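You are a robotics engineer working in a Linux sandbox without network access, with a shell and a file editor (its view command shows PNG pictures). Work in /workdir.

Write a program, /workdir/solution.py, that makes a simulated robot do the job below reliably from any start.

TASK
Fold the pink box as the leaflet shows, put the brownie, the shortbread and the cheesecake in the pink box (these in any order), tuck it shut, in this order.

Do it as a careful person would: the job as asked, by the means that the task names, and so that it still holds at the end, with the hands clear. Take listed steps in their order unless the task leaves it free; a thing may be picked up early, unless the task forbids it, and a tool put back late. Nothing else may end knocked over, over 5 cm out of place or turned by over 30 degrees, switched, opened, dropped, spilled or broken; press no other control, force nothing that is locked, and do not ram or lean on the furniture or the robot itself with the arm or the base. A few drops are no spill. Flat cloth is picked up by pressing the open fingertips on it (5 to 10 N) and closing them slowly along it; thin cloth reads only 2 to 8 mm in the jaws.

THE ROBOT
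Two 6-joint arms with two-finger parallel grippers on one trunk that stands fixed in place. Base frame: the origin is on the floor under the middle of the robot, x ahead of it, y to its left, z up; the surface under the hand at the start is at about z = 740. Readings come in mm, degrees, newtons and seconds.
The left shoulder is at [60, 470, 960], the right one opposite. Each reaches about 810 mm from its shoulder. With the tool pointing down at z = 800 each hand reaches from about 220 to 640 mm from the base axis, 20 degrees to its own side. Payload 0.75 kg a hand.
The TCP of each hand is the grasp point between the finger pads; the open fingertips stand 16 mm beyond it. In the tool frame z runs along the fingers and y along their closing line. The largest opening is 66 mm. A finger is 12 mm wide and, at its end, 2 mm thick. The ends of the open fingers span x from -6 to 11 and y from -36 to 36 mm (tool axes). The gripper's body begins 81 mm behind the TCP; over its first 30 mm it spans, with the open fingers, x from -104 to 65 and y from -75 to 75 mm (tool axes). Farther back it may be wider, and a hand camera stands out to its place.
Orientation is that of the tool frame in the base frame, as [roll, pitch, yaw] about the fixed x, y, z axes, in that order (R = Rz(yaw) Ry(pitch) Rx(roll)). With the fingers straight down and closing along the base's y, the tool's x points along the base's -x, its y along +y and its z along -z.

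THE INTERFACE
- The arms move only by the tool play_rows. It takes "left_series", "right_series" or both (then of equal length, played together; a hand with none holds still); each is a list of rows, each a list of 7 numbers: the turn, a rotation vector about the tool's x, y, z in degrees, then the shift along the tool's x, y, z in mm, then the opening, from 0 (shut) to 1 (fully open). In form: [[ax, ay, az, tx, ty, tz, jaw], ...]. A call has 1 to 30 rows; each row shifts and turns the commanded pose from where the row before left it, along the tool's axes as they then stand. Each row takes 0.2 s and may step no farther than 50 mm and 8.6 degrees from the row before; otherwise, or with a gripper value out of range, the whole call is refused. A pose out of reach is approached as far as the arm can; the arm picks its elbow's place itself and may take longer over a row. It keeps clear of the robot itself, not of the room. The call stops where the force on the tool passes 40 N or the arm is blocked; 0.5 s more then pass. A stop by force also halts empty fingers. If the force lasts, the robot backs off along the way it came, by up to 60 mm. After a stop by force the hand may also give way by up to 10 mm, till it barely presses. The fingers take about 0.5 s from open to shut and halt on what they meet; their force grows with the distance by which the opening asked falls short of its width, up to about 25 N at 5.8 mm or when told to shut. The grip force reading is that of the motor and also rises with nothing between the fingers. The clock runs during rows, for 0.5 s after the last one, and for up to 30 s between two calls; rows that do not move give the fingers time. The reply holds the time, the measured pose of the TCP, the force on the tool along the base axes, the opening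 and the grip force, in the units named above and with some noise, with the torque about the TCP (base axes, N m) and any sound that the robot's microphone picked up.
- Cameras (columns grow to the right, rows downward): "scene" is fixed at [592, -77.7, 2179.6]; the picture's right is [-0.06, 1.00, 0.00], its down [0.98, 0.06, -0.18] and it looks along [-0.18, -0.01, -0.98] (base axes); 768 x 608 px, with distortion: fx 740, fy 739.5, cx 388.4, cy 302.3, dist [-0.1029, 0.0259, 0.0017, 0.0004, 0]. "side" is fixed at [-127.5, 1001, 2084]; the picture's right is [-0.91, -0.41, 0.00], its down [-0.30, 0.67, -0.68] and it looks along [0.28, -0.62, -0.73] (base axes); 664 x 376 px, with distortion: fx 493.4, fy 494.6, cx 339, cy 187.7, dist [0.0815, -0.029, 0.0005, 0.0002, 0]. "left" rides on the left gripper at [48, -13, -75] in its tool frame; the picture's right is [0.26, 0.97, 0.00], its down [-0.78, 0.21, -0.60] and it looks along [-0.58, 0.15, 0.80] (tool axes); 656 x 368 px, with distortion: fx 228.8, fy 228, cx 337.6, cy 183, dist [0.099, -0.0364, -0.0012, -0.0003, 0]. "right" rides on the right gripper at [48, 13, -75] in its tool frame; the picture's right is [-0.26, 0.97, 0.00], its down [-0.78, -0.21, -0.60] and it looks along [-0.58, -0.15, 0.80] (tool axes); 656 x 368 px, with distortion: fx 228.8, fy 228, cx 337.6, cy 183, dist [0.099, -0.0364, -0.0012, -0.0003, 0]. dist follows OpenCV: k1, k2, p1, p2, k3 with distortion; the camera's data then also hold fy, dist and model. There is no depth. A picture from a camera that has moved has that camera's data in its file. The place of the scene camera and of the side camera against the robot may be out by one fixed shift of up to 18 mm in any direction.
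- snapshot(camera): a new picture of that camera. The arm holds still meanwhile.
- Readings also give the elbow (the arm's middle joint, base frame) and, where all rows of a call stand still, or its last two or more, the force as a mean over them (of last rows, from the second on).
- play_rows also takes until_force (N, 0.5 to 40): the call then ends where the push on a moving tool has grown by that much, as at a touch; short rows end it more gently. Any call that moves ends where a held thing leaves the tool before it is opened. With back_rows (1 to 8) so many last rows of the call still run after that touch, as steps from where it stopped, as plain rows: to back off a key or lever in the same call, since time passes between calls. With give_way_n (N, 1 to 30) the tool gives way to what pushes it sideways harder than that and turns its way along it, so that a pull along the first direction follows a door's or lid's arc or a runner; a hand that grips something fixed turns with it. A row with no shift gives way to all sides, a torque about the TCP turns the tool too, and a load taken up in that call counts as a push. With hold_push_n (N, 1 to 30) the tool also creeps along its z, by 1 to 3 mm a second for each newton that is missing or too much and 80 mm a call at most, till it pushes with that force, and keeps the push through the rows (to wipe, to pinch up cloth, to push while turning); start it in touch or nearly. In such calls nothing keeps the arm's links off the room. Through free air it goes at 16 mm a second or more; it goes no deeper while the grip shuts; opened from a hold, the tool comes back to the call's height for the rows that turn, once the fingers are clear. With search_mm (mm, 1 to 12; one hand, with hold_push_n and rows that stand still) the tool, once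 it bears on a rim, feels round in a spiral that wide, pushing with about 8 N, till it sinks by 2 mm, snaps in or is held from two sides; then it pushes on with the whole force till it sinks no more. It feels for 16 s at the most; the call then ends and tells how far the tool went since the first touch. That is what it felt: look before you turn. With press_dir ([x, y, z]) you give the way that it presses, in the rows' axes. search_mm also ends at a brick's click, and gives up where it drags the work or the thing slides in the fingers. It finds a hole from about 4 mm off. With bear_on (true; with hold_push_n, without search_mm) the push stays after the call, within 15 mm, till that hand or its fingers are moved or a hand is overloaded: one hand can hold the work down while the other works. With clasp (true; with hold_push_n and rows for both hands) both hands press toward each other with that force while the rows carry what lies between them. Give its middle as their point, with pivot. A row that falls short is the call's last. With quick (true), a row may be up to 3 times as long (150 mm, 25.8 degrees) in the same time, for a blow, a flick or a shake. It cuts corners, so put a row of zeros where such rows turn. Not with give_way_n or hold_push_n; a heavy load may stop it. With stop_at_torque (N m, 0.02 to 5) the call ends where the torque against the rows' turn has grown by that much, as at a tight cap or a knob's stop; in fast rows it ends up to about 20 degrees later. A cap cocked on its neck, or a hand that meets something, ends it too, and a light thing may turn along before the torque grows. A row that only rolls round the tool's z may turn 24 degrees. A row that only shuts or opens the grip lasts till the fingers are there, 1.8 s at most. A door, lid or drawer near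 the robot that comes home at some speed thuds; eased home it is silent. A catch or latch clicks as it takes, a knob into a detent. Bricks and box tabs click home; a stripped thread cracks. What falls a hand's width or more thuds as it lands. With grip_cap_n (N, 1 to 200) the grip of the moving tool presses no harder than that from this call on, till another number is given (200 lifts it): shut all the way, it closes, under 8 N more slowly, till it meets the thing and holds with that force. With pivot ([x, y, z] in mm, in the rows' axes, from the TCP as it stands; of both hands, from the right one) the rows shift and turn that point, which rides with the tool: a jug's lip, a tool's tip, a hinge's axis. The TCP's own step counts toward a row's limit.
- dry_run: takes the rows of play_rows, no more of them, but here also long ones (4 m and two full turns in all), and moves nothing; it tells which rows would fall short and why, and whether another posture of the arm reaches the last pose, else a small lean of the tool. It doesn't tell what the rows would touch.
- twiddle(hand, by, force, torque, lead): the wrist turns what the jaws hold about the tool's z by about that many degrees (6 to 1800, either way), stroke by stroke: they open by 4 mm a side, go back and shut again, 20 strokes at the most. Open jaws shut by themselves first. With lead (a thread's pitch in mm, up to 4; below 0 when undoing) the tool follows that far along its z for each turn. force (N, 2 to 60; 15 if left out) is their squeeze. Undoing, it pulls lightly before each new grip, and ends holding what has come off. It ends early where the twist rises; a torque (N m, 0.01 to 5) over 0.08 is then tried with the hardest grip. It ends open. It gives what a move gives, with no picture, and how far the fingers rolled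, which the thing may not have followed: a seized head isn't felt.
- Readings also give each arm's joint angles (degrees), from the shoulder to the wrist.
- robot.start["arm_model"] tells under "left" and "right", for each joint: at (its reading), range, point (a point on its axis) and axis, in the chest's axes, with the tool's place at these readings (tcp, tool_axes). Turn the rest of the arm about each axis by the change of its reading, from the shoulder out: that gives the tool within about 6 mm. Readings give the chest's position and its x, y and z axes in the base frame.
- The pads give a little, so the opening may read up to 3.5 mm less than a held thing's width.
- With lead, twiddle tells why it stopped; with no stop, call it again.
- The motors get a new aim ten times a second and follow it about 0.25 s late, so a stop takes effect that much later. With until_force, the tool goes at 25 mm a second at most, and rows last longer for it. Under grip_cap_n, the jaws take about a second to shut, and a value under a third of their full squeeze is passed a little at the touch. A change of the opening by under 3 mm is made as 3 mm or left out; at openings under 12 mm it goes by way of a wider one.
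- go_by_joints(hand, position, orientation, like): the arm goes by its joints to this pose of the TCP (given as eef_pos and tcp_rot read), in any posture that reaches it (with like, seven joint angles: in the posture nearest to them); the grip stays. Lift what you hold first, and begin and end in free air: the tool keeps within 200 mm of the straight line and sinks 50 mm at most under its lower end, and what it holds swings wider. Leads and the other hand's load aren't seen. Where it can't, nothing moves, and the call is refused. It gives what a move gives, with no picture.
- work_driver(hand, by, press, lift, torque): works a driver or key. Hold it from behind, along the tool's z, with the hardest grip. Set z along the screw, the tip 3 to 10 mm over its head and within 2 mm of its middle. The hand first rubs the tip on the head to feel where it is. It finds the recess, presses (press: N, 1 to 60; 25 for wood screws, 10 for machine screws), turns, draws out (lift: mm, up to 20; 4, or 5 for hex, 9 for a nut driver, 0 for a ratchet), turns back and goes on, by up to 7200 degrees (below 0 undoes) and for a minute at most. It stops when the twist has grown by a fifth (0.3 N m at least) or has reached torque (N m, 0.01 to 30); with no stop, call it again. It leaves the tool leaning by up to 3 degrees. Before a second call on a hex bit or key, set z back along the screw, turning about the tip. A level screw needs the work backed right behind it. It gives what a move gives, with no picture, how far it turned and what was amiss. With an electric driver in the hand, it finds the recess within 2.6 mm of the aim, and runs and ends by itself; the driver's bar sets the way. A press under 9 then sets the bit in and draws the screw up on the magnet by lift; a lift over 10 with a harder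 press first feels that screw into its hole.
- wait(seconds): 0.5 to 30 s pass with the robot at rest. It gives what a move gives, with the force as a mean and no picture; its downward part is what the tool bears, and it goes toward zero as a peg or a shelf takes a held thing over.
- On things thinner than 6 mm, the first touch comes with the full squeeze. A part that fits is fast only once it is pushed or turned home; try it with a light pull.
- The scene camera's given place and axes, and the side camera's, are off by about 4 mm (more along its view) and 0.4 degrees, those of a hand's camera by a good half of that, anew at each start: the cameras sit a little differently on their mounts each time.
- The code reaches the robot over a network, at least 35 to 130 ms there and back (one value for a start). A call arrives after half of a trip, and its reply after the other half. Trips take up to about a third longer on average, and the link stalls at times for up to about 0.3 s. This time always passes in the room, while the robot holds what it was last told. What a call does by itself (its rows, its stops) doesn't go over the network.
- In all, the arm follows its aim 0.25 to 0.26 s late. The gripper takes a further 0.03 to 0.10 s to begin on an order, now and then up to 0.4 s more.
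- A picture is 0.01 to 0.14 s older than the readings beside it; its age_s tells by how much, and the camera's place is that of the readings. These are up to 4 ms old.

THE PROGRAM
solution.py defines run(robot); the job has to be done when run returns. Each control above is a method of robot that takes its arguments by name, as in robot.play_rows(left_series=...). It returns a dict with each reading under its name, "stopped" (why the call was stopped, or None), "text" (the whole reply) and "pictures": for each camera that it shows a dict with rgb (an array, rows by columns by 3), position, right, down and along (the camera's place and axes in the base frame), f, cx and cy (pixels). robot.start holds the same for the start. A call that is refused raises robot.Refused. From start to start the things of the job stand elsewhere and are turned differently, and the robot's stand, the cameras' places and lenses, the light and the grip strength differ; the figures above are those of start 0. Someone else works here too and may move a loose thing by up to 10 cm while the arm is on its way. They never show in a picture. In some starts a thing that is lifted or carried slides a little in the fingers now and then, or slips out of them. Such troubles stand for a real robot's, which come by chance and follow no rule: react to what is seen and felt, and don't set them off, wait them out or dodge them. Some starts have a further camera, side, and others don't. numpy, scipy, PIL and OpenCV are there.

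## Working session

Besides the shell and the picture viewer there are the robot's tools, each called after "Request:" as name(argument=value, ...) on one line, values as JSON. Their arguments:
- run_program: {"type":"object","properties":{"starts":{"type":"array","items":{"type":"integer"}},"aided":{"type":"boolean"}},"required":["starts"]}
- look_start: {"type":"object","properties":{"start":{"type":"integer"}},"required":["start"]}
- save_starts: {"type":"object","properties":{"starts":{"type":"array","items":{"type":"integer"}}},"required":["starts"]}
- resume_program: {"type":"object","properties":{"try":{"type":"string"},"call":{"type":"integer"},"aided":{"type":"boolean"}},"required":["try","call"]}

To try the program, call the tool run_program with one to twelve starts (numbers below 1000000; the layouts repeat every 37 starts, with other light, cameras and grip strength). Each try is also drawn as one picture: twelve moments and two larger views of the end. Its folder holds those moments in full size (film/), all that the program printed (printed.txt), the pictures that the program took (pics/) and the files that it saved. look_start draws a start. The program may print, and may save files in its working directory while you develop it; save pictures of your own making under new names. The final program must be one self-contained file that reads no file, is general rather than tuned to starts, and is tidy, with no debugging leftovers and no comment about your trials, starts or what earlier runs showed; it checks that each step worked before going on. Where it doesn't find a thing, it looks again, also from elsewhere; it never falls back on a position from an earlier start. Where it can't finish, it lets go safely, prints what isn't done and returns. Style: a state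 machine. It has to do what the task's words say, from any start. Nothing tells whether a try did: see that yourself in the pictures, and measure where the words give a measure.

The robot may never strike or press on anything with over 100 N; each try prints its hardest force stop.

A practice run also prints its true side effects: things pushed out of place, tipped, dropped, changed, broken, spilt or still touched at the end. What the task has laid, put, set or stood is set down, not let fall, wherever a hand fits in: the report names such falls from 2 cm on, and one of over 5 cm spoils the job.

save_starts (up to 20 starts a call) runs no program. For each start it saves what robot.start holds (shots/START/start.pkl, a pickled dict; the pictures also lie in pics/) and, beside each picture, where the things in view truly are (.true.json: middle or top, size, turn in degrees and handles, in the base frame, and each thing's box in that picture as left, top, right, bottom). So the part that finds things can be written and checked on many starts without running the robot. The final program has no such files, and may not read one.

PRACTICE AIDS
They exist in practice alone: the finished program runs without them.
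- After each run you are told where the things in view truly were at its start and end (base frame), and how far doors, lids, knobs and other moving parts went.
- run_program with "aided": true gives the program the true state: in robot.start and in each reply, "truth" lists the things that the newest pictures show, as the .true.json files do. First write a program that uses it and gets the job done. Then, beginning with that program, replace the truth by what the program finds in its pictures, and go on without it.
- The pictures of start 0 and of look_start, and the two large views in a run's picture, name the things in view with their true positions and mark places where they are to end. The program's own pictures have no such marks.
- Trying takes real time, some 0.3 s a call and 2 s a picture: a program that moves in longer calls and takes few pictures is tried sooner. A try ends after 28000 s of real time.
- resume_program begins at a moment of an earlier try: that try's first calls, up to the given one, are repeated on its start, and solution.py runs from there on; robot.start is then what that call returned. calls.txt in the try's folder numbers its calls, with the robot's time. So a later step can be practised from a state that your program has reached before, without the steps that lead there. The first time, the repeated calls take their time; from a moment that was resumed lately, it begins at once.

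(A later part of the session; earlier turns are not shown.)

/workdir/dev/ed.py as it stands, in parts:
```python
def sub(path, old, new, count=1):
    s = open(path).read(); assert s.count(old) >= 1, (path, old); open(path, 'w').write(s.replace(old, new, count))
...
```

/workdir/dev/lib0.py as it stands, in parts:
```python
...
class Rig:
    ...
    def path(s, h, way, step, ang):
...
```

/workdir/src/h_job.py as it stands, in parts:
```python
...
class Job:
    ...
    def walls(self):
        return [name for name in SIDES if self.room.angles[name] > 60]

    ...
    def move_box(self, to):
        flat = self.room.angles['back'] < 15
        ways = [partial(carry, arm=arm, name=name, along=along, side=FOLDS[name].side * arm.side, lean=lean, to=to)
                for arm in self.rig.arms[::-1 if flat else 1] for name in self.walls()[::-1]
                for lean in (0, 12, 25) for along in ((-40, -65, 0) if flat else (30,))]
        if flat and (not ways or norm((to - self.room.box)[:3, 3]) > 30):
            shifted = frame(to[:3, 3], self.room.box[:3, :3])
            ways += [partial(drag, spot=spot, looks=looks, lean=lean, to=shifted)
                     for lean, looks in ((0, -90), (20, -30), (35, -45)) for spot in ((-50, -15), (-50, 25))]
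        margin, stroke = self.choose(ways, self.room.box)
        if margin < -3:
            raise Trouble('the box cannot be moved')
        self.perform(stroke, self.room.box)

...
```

```bash
cd /workdir; for s in 503 505 508 511; do echo == $s; grep -v "hardest press" runs/120_start$s/dbg.txt | tail -22 | cut -c1-200; done
```

```text
== 503
    cake brownie [507.0, 206.0, 751.0] 0 err [-6.3  0.6  1. ]
  > 991 2406s move_cake left brownie 66.0 [393. -41. -90.] margin 29
    sees 996 brownie True 1.69 true [ 6.3 -0.6  0. ]
    width 43.6 43.6
    look 1014 base [405. -11.  89.]  
    cake brownie [395.0, -42.0, 754.0] 0 err [-4.8 -0.9  1. ]
Done: put in the brownie
    look 1021 flap [405. -11.  89.] FL=62 ERR [-1.4  4.4  1.1]  q0.95/504
  > 1021 2471s bend_lid margin 49
    look 1046 flap [405. -12.  89.] BW=52 LID=50 FL=62 nbe=88 
  > 1046 2547s carry right near side 30 -1.0 25 [370.  45.  90.] margin 14
Trouble (tuck the box shut): the right hand has no free way
    look 1053 flap [405. -12.  89.] FL=62 
  > 1053 2568s carry left near side 30 1.0 25 [370.  45.  90.] margin 14
    look 1069 flap [377.  40.  88.] FL=62 
  > 1069 2600s tuck margin 23
    look 1117 flap [374.  42.  87.] BW=87 LID=89 FL=90 
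  > 1117 2687s press_lid margin 46
    look 1130 flap [374.  41.  87.] LID=92 FL=87 ERR [0.4 3.5 0.9] BW=-4 q0.97/211
  > 1130 2717s press_lid margin 45
    look 1143 flap [374.  41.  87.] FL=87 ERR [0.2 3.2 0.8] BW=-4 q0.98/217
Done: tuck the box shut
== 505
    width 34.4 34.4
    look 1125 base [376.  18.  90.]  
    cake shortbread [337.0, 48.0, 752.0] 0 err [0.2 0.  0. ]
Done: put in the shortbread
    look 1133 base [376.  18.  90.]  
    cake brownie [339.0, 262.0, 751.0] 0 err [-2.2 -1.7  2. ]
  > 1137 2745s move_cake left brownie 66.0 [369. -12.  90.] margin 34
    sees 1141 brownie True 1.58 true [2.2 1.7 0. ]
    width 41.9 41.9
    look 1158 base [376.  18.  90.]  
    cake brownie [367.0, -16.0, 754.0] 0 err [ 0.4 -0.2  0. ]
Done: put in the brownie
    look 1165 flap [376.  19.  90.] FL=62 
  > 1165 2800s bend_lid margin 48
    look 1190 flap [377.  18.  90.] BW=52 LID=48 FL=62 fbe=89 
  > 1190 2876s tuck margin 43
    look 1236 flap [373.  19.  89.] BW=87 LID=87 FL=91 
  > 1236 2961s press_lid margin 38
    look 1249 flap [373.  19.  89.] LID=93 FL=87 
  > 1249 2991s press_lid margin 37
    look 1260 flap [373.  19.  89.] FL=86 
Done: tuck the box shut
== 508
    width 34.4 34.4
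    look 994 base [372.  19.  90.]  
    cake shortbread [326.0, 58.0, 752.0] 0 err [0.1 0.2 0. ]
Done: put in the shortbread
    look 1002 base [372.  19.  90.]  
    cake brownie [376.0, 212.0, 751.0] 0 err [0.6 0.5 1. ]
  > 1006 2453s move_cake left brownie 66.0 [364. -10.  90.] margin 34
    sees 1008 brownie True 1.73 true [-0.6 -0.5  0. ]
    width 44.3 44.3
    look 1021 base [372.  19.  90.]  
    cake brownie [358.0, -5.0, 754.0] 0 err [-0.  0.  0.]
Done: put in the brownie
    look 1028 flap [372.  19.  90.] FL=62 
  > 1028 2501s bend_lid margin 49
    look 1053 flap [373.  16.  90.] BW=52 LID=49 FL=61 fbe=89 
  > 1053 2575s tuck margin 43
    look 1098 flap [369.  18.  88.] BW=87 LID=86 FL=91 
  > 1098 2659s press_lid margin 37
    look 1109 flap [369.  18.  88.] LID=94 FL=86 ERR [ 0.9 -0.2 -0.3] LID=-5 q0.98/211
  > 1109 2687s press_lid margin 36
    look 1122 flap [369.  18.  88.] FL=86 
Done: tuck the box shut
== 511
  > 945 2328s move_cake left shortbread 56.0 [ 335.   52. -179.] margin 15
    sees 947 shortbread True 1.32 true [-2.2  2.3 -0.5]
    width 34.6 34.6
    look 961 base [374.  20.  91.]  
    cake shortbread [332.0, 53.0, 752.0] 0 err [ 1.6 -1.8 -1. ]
Done: put in the shortbread
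    look 969 base [374.  20.  91.]  
    cake brownie [314.0, 230.0, 751.0] 0 err [ 2.2 -1.3  0. ]
  > 973 2408s move_cake left brownie 66.0 [367. -11.  91.] margin 35
    sees 979 brownie True 1.54 true [-2.2  1.3  0. ]
    width 44.5 44.5
    look 995 base [374.  20.  91.]  
    cake brownie [366.0, -10.0, 754.0] 0 err [ 0.4 -1.4 -1. ]
Done: put in the brownie
    look 1002 flap [374.  20.  91.] FL=61 
  > 1002 2463s bend_lid margin 49
    look 1029 flap [374.  19.  91.] BW=51 LID=48 FL=61 
  > 1029 2541s tuck margin 43
    look 1074 flap [370.  21.  89.] BW=86 LID=86 FL=91 ERR [-0.3 -1.5 -0.2] FL=-4 q0.94/164
  > 1074 2628s press_lid margin 37
    look 1085 flap [370.  21.  89.] LID=93 FL=87 
Done: tuck the box shut
```

```bash
cd /workdir; grep -h "carry" runs/1[012]*/dbg.txt | awk '{print $5,$6,$7,$8,$9,$10}' | sort | uniq -c | sort -rn | head -20; python3 - <<'E'
import sys; sys.path.insert(0,'dev')
from ed import *
sub(H, """                for arm in self.rig.arms[::-1 if flat else 1] for name in self.walls()[::-1]
""", """                for arm in ((self.right, self.left) if flat else (self.left,)) for name in self.walls()[::-1]
""")
E
cat src/a_geometry.py src/d_sight.py
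```

```text
    259 right near side -40 -1.0 0
    135 right far side -40 1.0 0
     55 left near side 30 1.0 0
     32 right far side -40 1.0 25
     22 right far side -65 1.0 0
      4 right far side -40 1.0 12
      2 right near side -65 -1.0 0
      2 left near side 30 1.0 25
      1 right near side 30 -1.0 25
"""Folds the pink box as the leaflet shows, puts the three cakes in it and tucks it shut.

The job is a state machine (class Job). Each state looks at the work, does one stroke on it and looks again;
it is left only when the pictures show that its step is done. Units: mm, degrees, newtons, seconds.
"""
import re
from collections import Counter, namedtuple
from functools import partial
from itertools import product

import cv2
import numpy as np
from scipy.optimize import least_squares
from scipy.spatial.transform import Rotation

TABLE = 740.


class Trouble(Exception):
    """A stroke could not be finished."""


# ------------------------------------------------------------------------------------------------ geometry
inv, norm = np.linalg.inv, np.linalg.norm
X, Y, Z = np.eye(3)


def cos(angle):
    return np.cos(np.radians(angle))


def sin(angle):
    return np.sin(np.radians(angle))


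def polar(length, angle):
    return length * np.array([cos(angle), sin(angle)])


def heading(vector):
    return np.degrees(np.arctan2(vector[1], vector[0]))


def wrap(angle, period=360.):
    return (angle + period / 2) % period - period / 2


def unit(vector):
    return vector / (norm(vector, axis=-1, keepdims=True) + 1e-12)


def sweep(start, end, step):
    """Values from start to end, both included, at most `step` apart."""
    return np.linspace(start, end, int(np.ceil(abs(end - start) / step)) + 1)


def rotm(degrees):
    return cv2.Rodrigues(np.radians(degrees, dtype=float))[0]


def rotvec(R):
    return np.degrees(Rotation.from_matrix(R).as_rotvec())


def Ry(angle):
    c, s = cos(angle), sin(angle)
    return np.array([[c, 0, s], [0, 1, 0], [-s, 0, c]])


def Rz(angle):
    c, s = cos(angle), sin(angle)
    return np.array([[c, -s, 0], [s, c, 0], [0, 0, 1]])


def frame(p=(0, 0, 0), R=np.eye(3)):
    T = np.eye(4)
    T[:3, :3], T[:3, 3] = R, p
    return T


def on_table(x, y, turn):
    return frame((x, y, TABLE), Rz(turn))


def place_of(T):
    return np.array([T[0, 3], T[1, 3], heading(T[:, 0])])


def apply(T, points):
    return np.asarray(points, float) @ T[:3, :3].T + T[:3, 3]


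def twist(x):
    return frame(x[:3], rotm(x[3:]))


def untwist(T):
    return np.r_[T[:3, 3], rotvec(T[:3, :3])]


def raised(T, height):
    return frame(height * Z) @ T


def between(A, B, t):
    return frame(A[:3, 3] + t * (B[:3, 3] - A[:3, 3]), A[:3, :3] @ rotm(t * rotvec(A[:3, :3].T @ B[:3, :3])))


def shell(bounds, step):
    """Points on the faces of a block."""
    grid = np.stack(np.meshgrid(*[sweep(low, high, step) for low, high in bounds], indexing='ij'), -1)
    outside = np.ones(grid.shape[:3], bool)
    outside[1:-1, 1:-1, 1:-1] = False
    return grid[outside]


def off_block(points, bounds):
    """Distance of each point from a block; negative inside it."""
    low, high = np.array(bounds, float).T
    beyond = np.maximum(low - points, points - high)
    return norm(np.maximum(beyond, 0), axis=-1) + np.minimum(beyond.max(-1), 0)


# ------------------------------------------------------------------------------------------------ sight
WOOD_COLOUR, CARD_COLOUR = (130, 80, 32), (190, 130, 135)
# Colour of each cake's top against the table's: log of red, then of green and blue over red.
CAKE_TINTS = {'cheesecake': (0, -.8, .18), 'shortbread': (.34, .24, .39), 'brownie': (-.43, .025, .46)}
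TINT_SPREAD = np.array([.3, .09, .22])
SIGHT = np.array([-sin(17), 0, cos(17)])        # the middle of what the open fingers leave free, in tool axes


def camera_pose(picture):
    axes = np.stack([picture['right'], picture['down'], picture['along']], 1)
    return frame(picture['position'], Rotation.from_matrix(axes).as_matrix())


def viewing(arm, eye, target, looks):
    """Hand pose that has the camera at `eye` and the target in its free field."""
    R = hand((0, 0, 0), looks)[:3, :3]
    axis = np.cross(R @ SIGHT, unit(target - eye))
    R = rotm(unit(axis) * np.degrees(np.arcsin(min(1, norm(axis))))) @ R
    return frame(eye - R @ arm.mount[:3, 3], R)


def typical(rgb, mask, usual):
    return np.median(rgb[mask][::3], 0) if mask.sum() > 1500 else np.float32(usual)


def balanced(rgb):
    """Takes a strong colour cast out of a picture, by the wood in it, and restores the card's red where it clips."""
    r, g, b = np.moveaxis(rgb + 2, -1, 0)
    wood = typical(rgb, (b * (r / g) ** .6 < .64 * g) & (r > 45) & (r < 250), WOOD_COLOUR)
    cast = np.log(wood[0] / wood[1] / 1.72)
    rgb = rgb * np.float32(np.exp(cast * np.interp(abs(cast), (.1, .2), (0, 1)) * np.array([-1, 0, .55])))
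    clipped = (r > 252) & (g < min(250, 2.3 * wood[1]))
    rgb[..., 0] = np.maximum(rgb[..., 0], 1.4 * g * clipped)
    return rgb


class View:
    """One picture with the pose of its camera. Its colours are split into shares of pink card, wood and grey."""

    def __init__(self, picture, arm=None):
        self.arm, self.q = arm, arm and arm.q
        self.pose = arm.pose @ arm.mount if arm else camera_pose(picture)
        self.focal = np.array([picture['f'], picture.get('fy', picture['f'])])
        self.centre = np.array([picture['cx'], picture['cy']])
        self.distortion = picture.get('dist', np.zeros(5))
        self.rgb = balanced(cv2.GaussianBlur(picture['rgb'].astype(np.float32), (0, 0), .7))
        r, g, b = np.moveaxis(self.rgb + 2, -1, 0)
        self.table_colour = typical(self.rgb, (b < .66 * g) & (r > 1.3 * g) & (r > 45), WOOD_COLOUR)
        pink = typical(self.rgb, (b > .85 * g) & (r > 1.2 * g) & (r > 90), CARD_COLOUR)
        self.shares = self.rgb @ inv(np.array([pink, self.table_colour, (128, 128, 128)])).astype(np.float32)
        self.pink, self.wood, self.grey = np.moveaxis(self.shares, -1, 0).copy()
        self.free = np.ones_like(self.pink)                  # 0 where the fingers hide the room

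    def pixels(self, points, pose=None):
        p = apply(inv(self.pose if pose is None else pose), points)
        x, y = np.moveaxis(np.clip(p[..., :2] / np.maximum(p[..., 2:], 1e-3), -1.9, 1.9), -1, 0)
        k1, k2, p1, p2, k3 = self.distortion
        r2 = np.minimum(x * x + y * y, 3.2)
        gain = 1 + r2 * (k1 + r2 * (k2 + r2 * k3))
        return self.centre + self.focal * np.stack([x * gain + 2 * p1 * x * y + p2 * (r2 + 2 * x * x),
                                                    y * gain + 2 * p2 * x * y + p1 * (r2 + 2 * y * y)], -1)

    @staticmethod
    def sample(image, pixels):
        return cv2.remap(image, pixels.astype(np.float32), None, cv2.INTER_LINEAR)

    def plan(self, image, xs, ys, z):
        """The image laid out on a level plane, its rows at xs and its columns at ys."""
        return self.sample(image, self.pixels(np.stack(np.broadcast_arrays(xs[:, None], ys, z), -1)))

    def cast(self, points, z):
        """Where the camera sees these points against a level plane."""
        eye = self.pose[:3, 3]
        return (eye + (points - eye) * (z - eye[2]) / (points[:, 2:] - eye[2]))[:, :2]

    def tint(self):
        """Colours against the wood's, half of it that nearby, so that glare and shade count for less."""
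        weight = np.float32((self.wood > .45) & (self.wood > 3 * abs(self.pink)) & (self.wood > self.grey))[..., None]
        size = int(60 * self.focal[0] / (self.pose[2, 3] - TABLE))
        sums = np.dstack([self.rgb * weight, weight])
        sums = cv2.blur(cv2.blur(sums, (size, size)), (size, size)) + np.float32([*self.table_colour, 1])
        t = np.log((self.rgb + 4) / (sums[..., :3] / sums[..., 3:] + 4))
        return t - t[..., :1] * np.float32([0, 1, 1])

    def is_pink(self):
        return (self.pink > .3) & (self.pink > 1.5 * self.wood) & (self.pink > self.grey)

    def is_wood(self):
        return (self.wood > .25) & (self.wood > 2 * abs(self.pink)) & (self.wood > 1.5 * self.grey)

    def is_white(self):
        return (self.tint() > (-.1, .3, .95)).all(-1)


def mosaic(views, marks, xs, ys):
    """What `marks` tells of several views that were taken from one place, laid out together on the table."""
    return np.clip(sum(view.plan(np.float32(marks(view)), xs, ys, TABLE) for view in views), -1, 1)


def window(centre, reach, size, mm):
    """Where to sample a plan, so that a stencil of this half size can slide as far as `reach` from `centre`."""
    return [middle + mm * np.arange(-size - half // mm, size + half // mm + 1) for middle, half in zip(centre, reach)]


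def best_match(plan, xs, ys, stencils):
    """Slides each stencil over the plan. Gives the best score, its place and its key."""
    found = []
    for key, stencil in stencils.items():
        _, score, _, (column, row) = cv2.minMaxLoc(cv2.matchTemplate(plan, stencil, cv2.TM_CCORR))
        found.append((score, xs[row + len(stencil) // 2], ys[column + len(stencil) // 2], key))
    return max(found)


def edge_field(plan, faint):
    """Two channels that tell how plainly, and which way, an edge runs through each point of a plan."""
    dx, dy = np.gradient(np.atleast_3d(plan), axis=(0, 1))
    xx, yy, xy = (cv2.GaussianBlur((a * b).sum(-1), (0, 0), .8) for a, b in ((dx, dx), (dy, dy), (dx, dy)))
    return np.dstack([xx - yy, 2 * xy]) / (xx + yy + faint ** 2)[..., None]


def painted(outlines, size, mm):
    """A square stencil that is 1 inside these outlines."""
    stencil = np.zeros((2 * size + 1, 2 * size + 1), np.uint8)
    for outline in outlines:
        cv2.fillPoly(stencil, [np.int32(np.round(16 * (outline[:, ::-1] / mm + size)))], 1, shift=4)
    return stencil.astype(np.float32)


def match_outline(views, angles, centre, reach, turns, mm):
    """The place (x, y, turn) at which the box's outline covers most pink and least wood, and its score."""
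    faces = [apply(pose, PANELS[name].face) for name, pose in unfolded(angles).items()]
    size, stencils = int(420 / mm), {}
    for turn in turns:
        pose = on_table(*centre, turn)
        stencil = painted([views[0].cast(apply(pose, face), TABLE) - centre for face in faces], size, mm)
        stencils[turn] = stencil / stencil.sum()
    xs, ys = window(centre, reach, size, mm)
    plan = mosaic(views, View.is_pink, xs, ys) - mosaic(views, View.is_wood, xs, ys)
    score, *place = best_match(plan, xs, ys, stencils)
    return np.array(place), score


def find_box(views, shapes, turns):
    """Rough pose of the box by its outline, or None."""
    for angles in shapes:
        place, _ = match_outline(views, angles, np.array([400., -150]), (300, 400), turns, 6.)
        place, score = match_outline(views, angles, place[:2], (12, 12), place[2] + np.arange(-4, 5), 2.)
        if score > .55:
            return on_table(*place)
    return None


def find_cake(view, name, centre, reach, foot=TABLE, mm=1., least=1.05):
    """Pose of a cake by the colour and the edges of its top, or None."""
    length, width, height = CAKES[name]
    size, stencils = int(52 / mm), {}
    xs, ys = window(centre, reach, size, mm)
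    tint, own = view.plan(view.tint(), xs, ys, foot + height) / TINT_SPREAD, CAKE_TINTS[name] / TINT_SPREAD
    share = np.clip(tint @ own / (own @ own), 0, 1.3)
    likeness = np.minimum(share, 1) * np.exp(-(norm(tint - share[..., None] * own, axis=-1) / 2) ** 4)
    edges = edge_field(view.plan(np.log(view.rgb + 12), xs, ys, foot + height), .015 * mm)
    grid = mm * np.stack(np.mgrid[-size:size + 1, -size:size + 1], -1)
    for turn in np.arange(0, 90 if length == width else 180, 2. * mm):
        beyond = abs(grid @ Rz(turn)[:2, :2]) - (length / 2, width / 2)
        outside = beyond.max(-1)
        top, ring, rim = outside < -2, abs(outside - 6) < 4, np.exp(-(outside / mm) ** 2)
        across = rim / rim.sum() * np.sign(beyond[..., 0] - beyond[..., 1])
        stencils[turn] = np.float32(np.dstack([top / top.sum() - .25 * ring / ring.sum(),
                                               across * cos(2 * turn), across * sin(2 * turn)]))
    pictured = cv2.erode(view.plan(np.ones_like(view.pink), xs, ys, foot + height), np.ones((7, 7))) > .99
    plan = np.where(pictured[..., None], np.dstack([likeness, edges]), (.5, 0, 0))
    score, x, y, turn = best_match(np.float32(plan), xs, ys, stencils)
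    return frame((x, y, foot), Rz(turn)) if score > least else None


def find_leaflet(views, mm=3.):
    """The foot of the leaflet, which is the near edge of a large white patch: its pose and half its length."""
    xs, ys = np.arange(420, 790, mm), np.arange(-700, 350, mm)
    white = np.uint8(mosaic(views, View.is_white, xs, ys) > .5)
    white = cv2.morphologyEx(white, cv2.MORPH_CLOSE, np.ones((5, 5), np.uint8))
    white = cv2.morphologyEx(white, cv2.MORPH_OPEN, np.ones((3, 3), np.uint8))
    patches = [patch for patch in cv2.findContours(white, cv2.RETR_EXTERNAL, cv2.CHAIN_APPROX_NONE)[0]
               if np.ptp(patch[:, 0, 0]) * mm > 150 and xs[patch[:, 0, 1].max()] > 680]
    if not patches:
        return None
    hull = cv2.convexHull(min(patches, key=lambda patch: patch[:, 0, 1].min()))
    corners = cv2.approxPolyDP(hull, 2, True)[:, 0, ::-1] * mm + (xs[0], ys[0])
    a, b = max(zip(corners, np.roll(corners, -1, 0)), key=lambda edge: edge[1][1] - edge[0][1])
    pose = on_table(*(a + b) / 2, heading(b - a) - 90)
    return pose, norm(b - a) / 2 + 5
```

```bash
cd /workdir; cat src/*.py > solution.py; python3 -m py_compile solution.py; awk 'length>120' solution.py | wc -l; cp -r src /tmp/src_121; cp solution.py /tmp/final_b.py
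```

```text
0
```

Request:
run_program(starts=[700,701,702,703,704,705,706,707,708,709,710,711])

```text
start 700: the program ran to its end; ended at 2754 s after 1058 calls; force stops 1, the hardest at 40 N; side effects: none; picture: runs/121_start700/film.png
truly, at the start (base frame, mm): pink box middle [461.0, -94.0, 741.0], turned -180.0 degrees; brownie middle [587.0, 171.0, 751.0], turned -53.0 degrees; pink box inside top [461.0, -96.0, 743.0], turned -180.0 degrees; shortbread middle [490.0, 300.0, 749.0], turned 40.0 degrees; cheesecake middle [321.0, 182.0, 751.0], turned -92.0 degrees; pink box right side middle [344.0, -94.0, 741.0], turned to 0.0 degrees (shut 90.0, open 0.0); pink box right back ear middle [344.0, -216.0, 741.0], turned to 0.0 degrees (shut 90.0, open 0.0); pink box right front ear middle [344.0, 28.0, 741.0], turned to -0.0 degrees (shut 90.0, open 0.0); pink box back wall middle [461.0, -216.0, 741.0], turned to -0.0 degrees (shut 90.0, open 0.0); pink box front wall middle [461.0, 28.0, 741.0], turned to -0.0 degrees (shut 90.0, open 0.0); pink box wall top middle [460.0, 57.0, 741.0], turned to -0.0 degrees (shut 90.0, open 0.0); pink box inner wall middle [460.0, 86.0, 741.0], turned to 0.0 degrees (shut 90.0, open 0.0); pink box right lid wing middle [355.0, -337.0, 741.0], turned to 0.0 degrees (shut 90.0, open 0.0); pink box left side middle [578.0, -93.0, 741.0], turned to 0.0 degrees (shut 90.0, open 0.0); pink box lid middle [462.0, -333.0, 741.0], turned to 0.0 degrees (shut 90.0, open 0.0); pink box left back ear middle [578.0, -215.0, 741.0], turned to 0.0 degrees (shut 90.0, open 0.0)
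truly, at the end (base frame, mm): pink box middle [369.0, 21.0, 741.0], turned 179.0 degrees; brownie middle [362.0, -9.0, 754.0], turned -2.0 degrees; pink box inside top [369.0, 19.0, 743.0], turned 179.0 degrees; shortbread middle [331.0, 57.0, 752.0], turned 178.0 degrees; cheesecake middle [410.0, 52.0, 754.0], turned -2.0 degrees; pink box wall top middle [371.0, 115.0, 793.0], turned to 89.5 degrees (shut 90.0, open 0.0); pink box right front ear middle [309.0, 116.0, 767.0], turned to 89.6 degrees (shut 90.0, open 0.0); pink box front wall middle [371.0, 118.0, 767.0], turned to 89.4 degrees (shut 90.0, open 0.0); pink box inner wall middle [371.0, 111.0, 767.0], turned to 89.7 degrees (shut 90.0, open 0.0)
truly, parts that move: pink box right side turns from 90 (shut) to 0 (open) degrees: 0 at the start, 0 to 138.7 on the way, 89.3 at the end; pink box right back ear turns from 90 (shut) to 0 (open) degrees: 0 at the start, -6.2 to 153 on the way, 89.4 at the end; pink box right front ear turns from 90 (shut) to 0 (open) degrees: -0 at the start, -6 to 138.7 on the way, 89.6 at the end; pink box back wall turns from 90 (shut) to 0 (open) degrees: -0 at the start, -1.3 to 90.5 on the way, 86.9 at the end; pink box front wall turns from 90 (shut) to 0 (open) degrees: -0 at the start, -0.8 to 90.6 on the way, 89.4 at the end; pink box wall top turns from 90 (shut) to 0 (open) degrees: -0 at the start, -0 to 94 on the way, 89.5 at the end; pink box inner wall turns from 90 (shut) to 0 (open) degrees: 0 at the start, 0 to 124.1 on the way, 89.7 at the end; pink box right lid wing turns from 90 (shut) to 0 (open) degrees: 0 at the start, 0 to 153.3 on the way, 91 at the end
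Done: survey the table
Done: calibrate the arms
Done: set the cakes aside
Done: lay the blank straight
Done: raise the far side
Done: raise the near side
Done: turn in the far back ear
Done: turn in the near back ear
Done: turn in the near front ear
Done: turn in the far front ear
Done: raise the inner wall
Done: lock the front wall
Done: press its rim level
Done: raise the far wing
Done: raise the flap
Trouble (raise the near wing): stopped in row 3 (right hand): the force on the tool passed its limit at 40 N (the readings are from after the stop)
Done: raise the near wing
Done: square the near back ear
Done: square the far back ear
Done: raise the back wall
Done: put in the cheesecake
Done: put in the shortbread
Done: put in the brownie
Done: tuck the box shut

start 701: the program ran to its end; ended at 2875 s after 1101 calls; force stops 0; side effects: none; picture: runs/121_start701/film.png
truly, at the start (base frame, mm): pink box middle [446.0, -186.0, 741.0], turned 158.0 degrees; brownie middle [505.0, 262.0, 751.0], turned 131.0 degrees; pink box inside top [446.0, -187.0, 743.0], turned 158.0 degrees; shortbread middle [372.0, 154.0, 749.0], turned 130.0 degrees; cheesecake middle [593.0, 102.0, 751.0], turned -157.0 degrees; pink box right side middle [338.0, -141.0, 741.0], turned to 0.0 degrees (shut 90.0, open 0.0); pink box right front ear middle [385.0, -28.0, 741.0], turned to -0.0 degrees (shut 90.0, open 0.0); pink box front wall middle [493.0, -72.0, 741.0], turned to -0.0 degrees (shut 90.0, open 0.0); pink box wall top middle [504.0, -46.0, 741.0], turned to -0.0 degrees (shut 90.0, open 0.0); pink box right back ear middle [292.0, -254.0, 741.0], turned to 0.0 degrees (shut 90.0, open 0.0); pink box inner wall middle [514.0, -19.0, 741.0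], turned to -0.0 degrees (shut 90.0, open 0.0); pink box back wall middle [400.0, -299.0, 741.0], turned to -0.0 degrees (shut 90.0, open 0.0); pink box left side middle [555.0, -230.0, 741.0], turned to -0.0 degrees (shut 90.0, open 0.0); pink box left front ear middle [601.0, -117.0, 741.0], turned to -0.0 degrees (shut 90.0, open 0.0); pink box left back ear middle [509.0, -343.0, 741.0], turned to 0.0 degrees (shut 90.0, open 0.0); pink box right lid wing middle [255.0, -370.0, 741.0], turned to 0.0 degrees (shut 90.0, open 0.0)
truly, at the end (base frame, mm): pink box middle [366.0, 20.0, 741.0], turned 178.0 degrees; brownie middle [358.0, -8.0, 754.0], turned 178.0 degrees; pink box inside top [366.0, 18.0, 743.0], turned 178.0 degrees; shortbread middle [331.0, 56.0, 752.0], turned 178.0 degrees; cheesecake middle [407.0, 53.0, 754.0], turned -2.0 degrees; pink box wall top middle [369.0, 113.0, 793.0], turned to 88.7 degrees (shut 90.0, open 0.0); pink box right front ear middle [306.0, 115.0, 767.0], turned to 89.6 degrees (shut 90.0, open 0.0)
truly, parts that move: pink box right side turns from 90 (shut) to 0 (open) degrees: 0 at the start, 0 to 138 on the way, 89.4 at the end; pink box right front ear turns from 90 (shut) to 0 (open) degrees: -0 at the start, -5 to 139.1 on the way, 89.6 at the end; pink box front wall turns from 90 (shut) to 0 (open) degrees: -0 at the start, -0.2 to 90.5 on the way, 89.4 at the end; pink box wall top turns from 90 (shut) to 0 (open) degrees: -0 at the start, -0 to 94.1 on the way, 88.7 at the end; pink box right back ear turns from 90 (shut) to 0 (open) degrees: 0 at the start, -5.1 to 152.4 on the way, 89.4 at the end; pink box inner wall turns from 90 (shut) to 0 (open) degrees: -0 at the start, -0 to 125.3 on the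 way, 90.5 at the end; pink box back wall turns from 90 (shut) to 0 (open) degrees: -0 at the start, -1.1 to 90.5 on the way, 87.1 at the end; pink box left side turns from 90 (shut) to 0 (open) degrees: -0 at the start, -0 to 136.5 on the way, 89.4 at the end
Done: survey the table
Done: calibrate the arms
Done: set the cakes aside
Done: lay the blank straight
Done: raise the far side
Done: raise the near side
Done: turn in the far back ear
Done: turn in the near back ear
Done: turn in the near front ear
Done: turn in the far front ear
Done: raise the inner wall
Done: lock the front wall
Done: press its rim level
Done: raise the far wing
Done: raise the flap
Done: raise the near wing
Done: square the near back ear
Done: square the far back ear
Done: raise the back wall
Done: put in the cheesecake
Done: put in the shortbread
Done: put in the brownie
Done: tuck the box shut

start 702: the program ran to its end; ended at 2770 s after 1070 calls; force stops 0; side effects: none; picture: runs/121_start702/film.png
truly, at the start (base frame, mm): pink box middle [412.0, -78.0, 741.0], turned 148.0 degrees; brownie middle [319.0, 272.0, 751.0], turned -142.0 degrees; pink box inside top [411.0, -79.0, 743.0], turned 148.0 degrees; shortbread middle [341.0, 172.0, 749.0], turned -22.0 degrees; cheesecake middle [563.0, 176.0, 751.0], turned 35.0 degrees; pink box right side middle [312.0, -16.0, 741.0], turned to 0.0 degrees (shut 90.0, open 0.0); pink box right back ear middle [248.0, -120.0, 741.0], turned to 0.0 degrees (shut 90.0, open 0.0); pink box back wall middle [347.0, -182.0, 741.0], turned to -0.0 degrees (shut 90.0, open 0.0); pink box right front ear middle [377.0, 88.0, 741.0], turned to -0.0 degrees (shut 90.0, open 0.0); pink box front wall middle [476.0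, 26.0, 741.0], turned to -0.0 degrees (shut 90.0, open 0.0); pink box inner wall middle [506.0, 75.0, 741.0], turned to -0.0 degrees (shut 90.0, open 0.0); pink box right lid wing middle [193.0, -228.0, 741.0], turned to 0.0 degrees (shut 90.0, open 0.0); pink box wall top middle [491.0, 51.0, 741.0], turned to -0.0 degrees (shut 90.0, open 0.0); pink box lid middle [285.0, -281.0, 741.0], turned to -0.0 degrees (shut 90.0, open 0.0); pink box left side middle [511.0, -140.0, 741.0], turned to -0.0 degrees (shut 90.0, open 0.0); pink box left back ear middle [447.0, -243.0, 741.0], turned to 0.0 degrees (shut 90.0, open 0.0)
truly, at the end (base frame, mm): pink box middle [373.0, 24.0, 741.0], turned 179.0 degrees; brownie middle [366.0, -6.0, 754.0], turned -91.0 degrees; pink box inside top [373.0, 22.0, 743.0], turned 179.0 degrees; shortbread middle [339.0, 62.0, 752.0], turned 179.0 degrees; cheesecake middle [413.0, 58.0, 754.0], turned 179.0 degrees; pink box wall top middle [374.0, 117.0, 793.0], turned to 89.4 degrees (shut 90.0, open 0.0); pink box right front ear middle [312.0, 118.0, 767.0], turned to 89.6 degrees (shut 90.0, open 0.0); pink box front wall middle [374.0, 121.0, 767.0], turned to 89.4 degrees (shut 90.0, open 0.0); pink box inner wall middle [374.0, 113.0, 767.0], turned to 89.8 degrees (shut 90.0, open 0.0); pink box lid flap middle [374.0, 109.0, 773.0], turned to 87.6 degrees (shut 90.0, open 0.0)
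truly, parts that move: pink box right side turns from 90 (shut) to 0 (open) degrees: 0 at the start, 0 to 138.5 on the way, 89.2 at the end; pink box right back ear turns from 90 (shut) to 0 (open) degrees: 0 at the start, -6 to 150.8 on the way, 90 at the end; pink box back wall turns from 90 (shut) to 0 (open) degrees: -0 at the start, -1.3 to 90.5 on the way, 87.5 at the end; pink box right front ear turns from 90 (shut) to 0 (open) degrees: -0 at the start, -5.9 to 137.2 on the way, 89.6 at the end; pink box front wall turns from 90 (shut) to 0 (open) degrees: -0 at the start, -1.6 to 90.6 on the way, 89.4 at the end; pink box inner wall turns from 90 (shut) to 0 (open) degrees: -0 at the start, -0 to 124.9 on the way, 89.8 at the end; pink box right lid wing turns from 90 (shut) to 0 (open) degrees: 0 at the start, 0 to 153.4 on the way, 91.4 at the end; pink box wall top turns from 90 (shut) to 0 (open) degrees: -0 at the start, -0 to 93.8 on the way, 89.4 at the end
Done: survey the table
Done: calibrate the arms
Done: set the cakes aside
Done: lay the blank straight
Done: raise the far side
Done: raise the near side
Done: turn in the far back ear
Done: turn in the near back ear
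Done: turn in the near front ear
Done: turn in the far front ear
Done: raise the inner wall
Done: lock the front wall
Done: press its rim level
Done: raise the far wing
Done: raise the flap
Done: raise the near wing
Done: square the near back ear
Done: square the far back ear
Done: raise the back wall
Done: put in the cheesecake
Done: put in the shortbread
Done: put in the brownie
Done: tuck the box shut

start 703: the program ran to its end; ended at 2887 s after 1104 calls; force stops 0; side effects: none; picture: runs/121_start703/film.png
truly, at the start (base frame, mm): pink box middle [382.0, -159.0, 741.0], turned 156.0 degrees; brownie middle [333.0, 150.0, 751.0], turned 30.0 degrees; pink box inside top [381.0, -161.0, 743.0], turned 156.0 degrees; shortbread middle [305.0, 276.0, 749.0], turned -62.0 degrees; cheesecake middle [442.0, 141.0, 751.0], turned 73.0 degrees; pink box back wall middle [332.0, -271.0, 741.0], turned to -0.0 degrees (shut 90.0, open 0.0); pink box left side middle [489.0, -207.0, 741.0], turned to 0.0 degrees (shut 90.0, open 0.0); pink box right side middle [275.0, -111.0, 741.0], turned to 0.0 degrees (shut 90.0, open 0.0); pink box front wall middle [432.0, -48.0, 741.0], turned to -0.0 degrees (shut 90.0, open 0.0); pink box left back ear middle [439.0, -318.0, 741.0], turned to 0.0 degrees (shut 90.0, open 0.0); pink box right back ear middle [225.0, -222.0, 741.0], turned to 0.0 degrees (shut 90.0, open 0.0); pink box wall top middle [444.0, -21.0, 741.0], turned to -0.0 degrees (shut 90.0, open 0.0); pink box left front ear middle [539.0, -95.0, 741.0], turned to -0.0 degrees (shut 90.0, open 0.0); pink box right front ear middle [325.0, 1.0, 741.0], turned to -0.0 degrees (shut 90.0, open 0.0); pink box inner wall middle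 [455.0, 5.0, 741.0], turned to 0.0 degrees (shut 90.0, open 0.0); pink box lid middle [284.0, -377.0, 741.0], turned to 0.0 degrees (shut 90.0, open 0.0)
truly, at the end (base frame, mm): pink box middle [370.0, 20.0, 741.0], turned 179.0 degrees; brownie middle [360.0, -7.0, 754.0], turned -91.0 degrees; pink box inside top [370.0, 18.0, 743.0], turned 179.0 degrees; shortbread middle [333.0, 56.0, 752.0], turned -1.0 degrees; cheesecake middle [410.0, 54.0, 754.0], turned 179.0 degrees; pink box wall top middle [372.0, 114.0, 793.0], turned to 90.0 degrees (shut 90.0, open 0.0); pink box right front ear middle [309.0, 114.0, 767.0], turned to 89.6 degrees (shut 90.0, open 0.0)
truly, parts that move: pink box back wall turns from 90 (shut) to 0 (open) degrees: -0 at the start, -1.2 to 90.5 on the way, 87.3 at the end; pink box left side turns from 90 (shut) to 0 (open) degrees: 0 at the start, 0 to 137.5 on the way, 89.4 at the end; pink box right side turns from 90 (shut) to 0 (open) degrees: 0 at the start, 0 to 137.7 on the way, 89.3 at the end; pink box front wall turns from 90 (shut) to 0 (open) degrees: -0 at the start, -0.2 to 90.5 on the way, 89.4 at the end; pink box left back ear turns from 90 (shut) to 0 (open) degrees: 0 at the start, -4.4 to 153.5 on the way, 89.4 at the end; pink box right back ear turns from 90 (shut) to 0 (open) degrees: 0 at the start, -4.8 to 150.6 on the way, 89.4 at the end; pink box wall top turns from 90 (shut) to 0 (open) degrees: -0 at the start, -0.5 to 94 on the way, 90 at the end; pink box left front ear turns from 90 (shut) to 0 (open) degrees: -0 at the start, -4.2 to 138.8 on the way, 89.6 at the end
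Done: survey the table
Done: calibrate the arms
Trouble (set the cakes aside): the brownie is no longer there
Done: set the cakes aside
Done: lay the blank straight
Done: raise the far side
Done: raise the near side
Done: turn in the far back ear
Done: turn in the near back ear
Done: turn in the near front ear
Done: turn in the far front ear
Done: raise the inner wall
Done: lock the front wall
Done: press its rim level
Done: raise the far wing
Done: raise the flap
Done: raise the near wing
Done: square the near back ear
Done: square the far back ear
Done: raise the back wall
Done: put in the cheesecake
Done: put in the shortbread
Done: put in the brownie
Done: tuck the box shut

start 704: the program ran to its end; ended at 2751 s after 1051 calls; force stops 0; side effects: none; picture: runs/121_start704/film.png
truly, at the start (base frame, mm): pink box middle [332.0, -191.0, 741.0], turned -174.0 degrees; brownie middle [360.0, 90.0, 751.0], turned 157.0 degrees; pink box inside top [332.0, -193.0, 743.0], turned -174.0 degrees; shortbread middle [550.0, 43.0, 749.0], turned -67.0 degrees; cheesecake middle [395.0, 234.0, 751.0], turned 133.0 degrees; pink box back wall middle [344.0, -313.0, 741.0], turned to -0.0 degrees (shut 90.0, open 0.0); pink box left side middle [448.0, -179.0, 741.0], turned to 0.0 degrees (shut 90.0, open 0.0); pink box left back ear middle [460.0, -300.0, 741.0], turned to 0.0 degrees (shut 90.0, open 0.0); pink box inner wall middle [313.0, -12.0, 741.0], turned to 0.0 degrees (shut 90.0, open 0.0); pink box wall top middle [316.0, -41.0, 741.0], turned to -0.0 degrees (shut 90.0, open 0.0); pink box right side middle [215.0, -203.0, 741.0], turned to 0.0 degrees (shut 90.0, open 0.0); pink box right back ear middle [228.0, -324.0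, 741.0], turned to 0.0 degrees (shut 90.0, open 0.0); pink box front wall middle [319.0, -69.0, 741.0], turned to -0.0 degrees (shut 90.0, open 0.0); pink box lid middle [356.0, -429.0, 741.0], turned to 0.0 degrees (shut 90.0, open 0.0); pink box left front ear middle [436.0, -57.0, 741.0], turned to -0.0 degrees (shut 90.0, open 0.0); pink box left lid wing middle [463.0, -422.0, 741.0], turned to 0.0 degrees (shut 90.0, open 0.0)
truly, at the end (base frame, mm): pink box middle [370.0, 11.0, 741.0], turned 179.0 degrees; brownie middle [359.0, -20.0, 754.0], turned -91.0 degrees; pink box inside top [370.0, 10.0, 743.0], turned 179.0 degrees; shortbread middle [328.0, 44.0, 752.0], turned -1.0 degrees; cheesecake middle [408.0, 42.0, 754.0], turned 179.0 degrees; pink box wall top middle [371.0, 105.0, 793.0], turned to 88.9 degrees (shut 90.0, open 0.0); brass vane wheel middle [624.0, 680.0, 805.0], turned -90.0 degrees; pink box right front ear middle [308.0, 105.0, 767.0], turned to 89.6 degrees (shut 90.0, open 0.0)
truly, parts that move: pink box back wall turns from 90 (shut) to 0 (open) degrees: -0 at the start, -0.6 to 90.5 on the way, 87.4 at the end; pink box left side turns from 90 (shut) to 0 (open) degrees: 0 at the start, 0 to 138.4 on the way, 89.5 at the end; pink box left back ear turns from 90 (shut) to 0 (open) degrees: 0 at the start, -5.8 to 150.9 on the way, 89.4 at the end; pink box inner wall turns from 90 (shut) to 0 (open) degrees: 0 at the start, 0 to 124.9 on the way, 90.3 at the end; pink box wall top turns from 90 (shut) to 0 (open) degrees: -0 at the start, -1.5 to 93.8 on the way, 88.9 at the end; pink box right side turns from 90 (shut) to 0 (open) degrees: 0 at the start, 0 to 138.6 on the way, 89.1 at the end; pink box right back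 ear turns from 90 (shut) to 0 (open) degrees: 0 at the start, -6.2 to 153.2 on the way, 89.4 at the end; pink box front wall turns from 90 (shut) to 0 (open) degrees: -0 at the start, -1.3 to 90.5 on the way, 89.4 at the end
Done: survey the table
Done: calibrate the arms
Done: set the cakes aside
Done: lay the blank straight
Done: raise the far side
Done: raise the near side
Done: turn in the far back ear
Done: turn in the near back ear
Done: turn in the near front ear
Done: turn in the far front ear
Done: raise the inner wall
Done: lock the front wall
Done: press its rim level
Done: raise the far wing
Done: raise the flap
Done: raise the near wing
Done: square the near back ear
Done: square the far back ear
Done: raise the back wall
Done: put in the cheesecake
Done: put in the shortbread
Done: put in the brownie
Done: tuck the box shut

start 705: the program ran to its end; ended at 2752 s after 1032 calls; force stops 0; side effects: none; picture: runs/121_start705/film.png
truly, at the start (base frame, mm): pink box middle [441.0, -74.0, 741.0], turned 172.0 degrees; brownie middle [627.0, 112.0, 751.0], turned -22.0 degrees; pink box inside top [441.0, -75.0, 743.0], turned 172.0 degrees; shortbread middle [422.0, 255.0, 749.0], turned 97.0 degrees; cheesecake middle [333.0, 180.0, 751.0], turned 30.0 degrees; pink box right side middle [325.0, -57.0, 741.0], turned to 0.0 degrees (shut 90.0, open 0.0); pink box right back ear middle [308.0, -178.0, 741.0], turned to 0.0 degrees (shut 90.0, open 0.0); pink box back wall middle [424.0, -195.0, 741.0], turned to -0.0 degrees (shut 90.0, open 0.0); pink box right front ear middle [342.0, 64.0, 741.0], turned to -0.0 degrees (shut 90.0, open 0.0); pink box front wall middle [458.0, 47.0, 741.0], turned to -0.0 degrees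 (shut 90.0, open 0.0); pink box right lid wing middle [301.0, -299.0, 741.0], turned to 0.0 degrees (shut 90.0, open 0.0); pink box inner wall middle [466.0, 104.0, 741.0], turned to 0.0 degrees (shut 90.0, open 0.0); pink box wall top middle [462.0, 76.0, 741.0], turned to -0.0 degrees (shut 90.0, open 0.0); pink box lid middle [408.0, -311.0, 741.0], turned to 0.0 degrees (shut 90.0, open 0.0); pink box left side middle [557.0, -90.0, 741.0], turned to 0.0 degrees (shut 90.0, open 0.0); pink box left back ear middle [540.0, -211.0, 741.0], turned to 0.0 degrees (shut 90.0, open 0.0)
truly, at the end (base frame, mm): pink box middle [356.0, 23.0, 741.0], turned 179.0 degrees; brownie middle [347.0, -6.0, 754.0], turned -1.0 degrees; pink box inside top [356.0, 21.0, 743.0], turned 179.0 degrees; shortbread middle [318.0, 60.0, 752.0], turned 178.0 degrees; cheesecake middle [393.0, 58.0, 754.0], turned 178.0 degrees; pink box wall top middle [358.0, 117.0, 793.0], turned to 90.4 degrees (shut 90.0, open 0.0); pink box right front ear middle [295.0, 118.0, 767.0], turned to 89.6 degrees (shut 90.0, open 0.0); pink box front wall middle [358.0, 120.0, 767.0], turned to 89.4 degrees (shut 90.0, open 0.0)
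truly, parts that move: pink box right side turns from 90 (shut) to 0 (open) degrees: 0 at the start, 0 to 138.6 on the way, 89.4 at the end; pink box right back ear turns from 90 (shut) to 0 (open) degrees: 0 at the start, -6.2 to 150.2 on the way, 89.4 at the end; pink box back wall turns from 90 (shut) to 0 (open) degrees: -0 at the start, -1.4 to 90.5 on the way, 87.3 at the end; pink box right front ear turns from 90 (shut) to 0 (open) degrees: -0 at the start, -6 to 138.5 on the way, 89.6 at the end; pink box front wall turns from 90 (shut) to 0 (open) degrees: -0 at the start, -1.2 to 90.5 on the way, 89.4 at the end; pink box right lid wing turns from 90 (shut) to 0 (open) degrees: 0 at the start, 0 to 150.2 on the way, 87.9 at the end; pink box inner wall turns from 90 (shut) to 0 (open) degrees: 0 at the start, -0.1 to 124.6 on the way, 88.8 at the end; pink box wall top turns from 90 (shut) to 0 (open) degrees: -0 at the start, -0 to 93.9 on the way, 90.4 at the end
Done: survey the table
Done: calibrate the arms
Done: set the cakes aside
Done: lay the blank straight
Done: raise the far side
Done: raise the near side
Done: turn in the far back ear
Done: turn in the near back ear
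Done: turn in the near front ear
Done: turn in the far front ear
Done: raise the inner wall
Done: lock the front wall
Done: press its rim level
Done: raise the far wing
Done: raise the flap
Done: raise the near wing
Done: square the near back ear
Done: square the far back ear
Done: raise the back wall
Done: put in the cheesecake
Done: put in the shortbread
Done: put in the brownie
Done: tuck the box shut

start 706: the program ran to its end; ended at 2729 s after 1074 calls; force stops 0; side effects: none; picture: runs/121_start706/film.png
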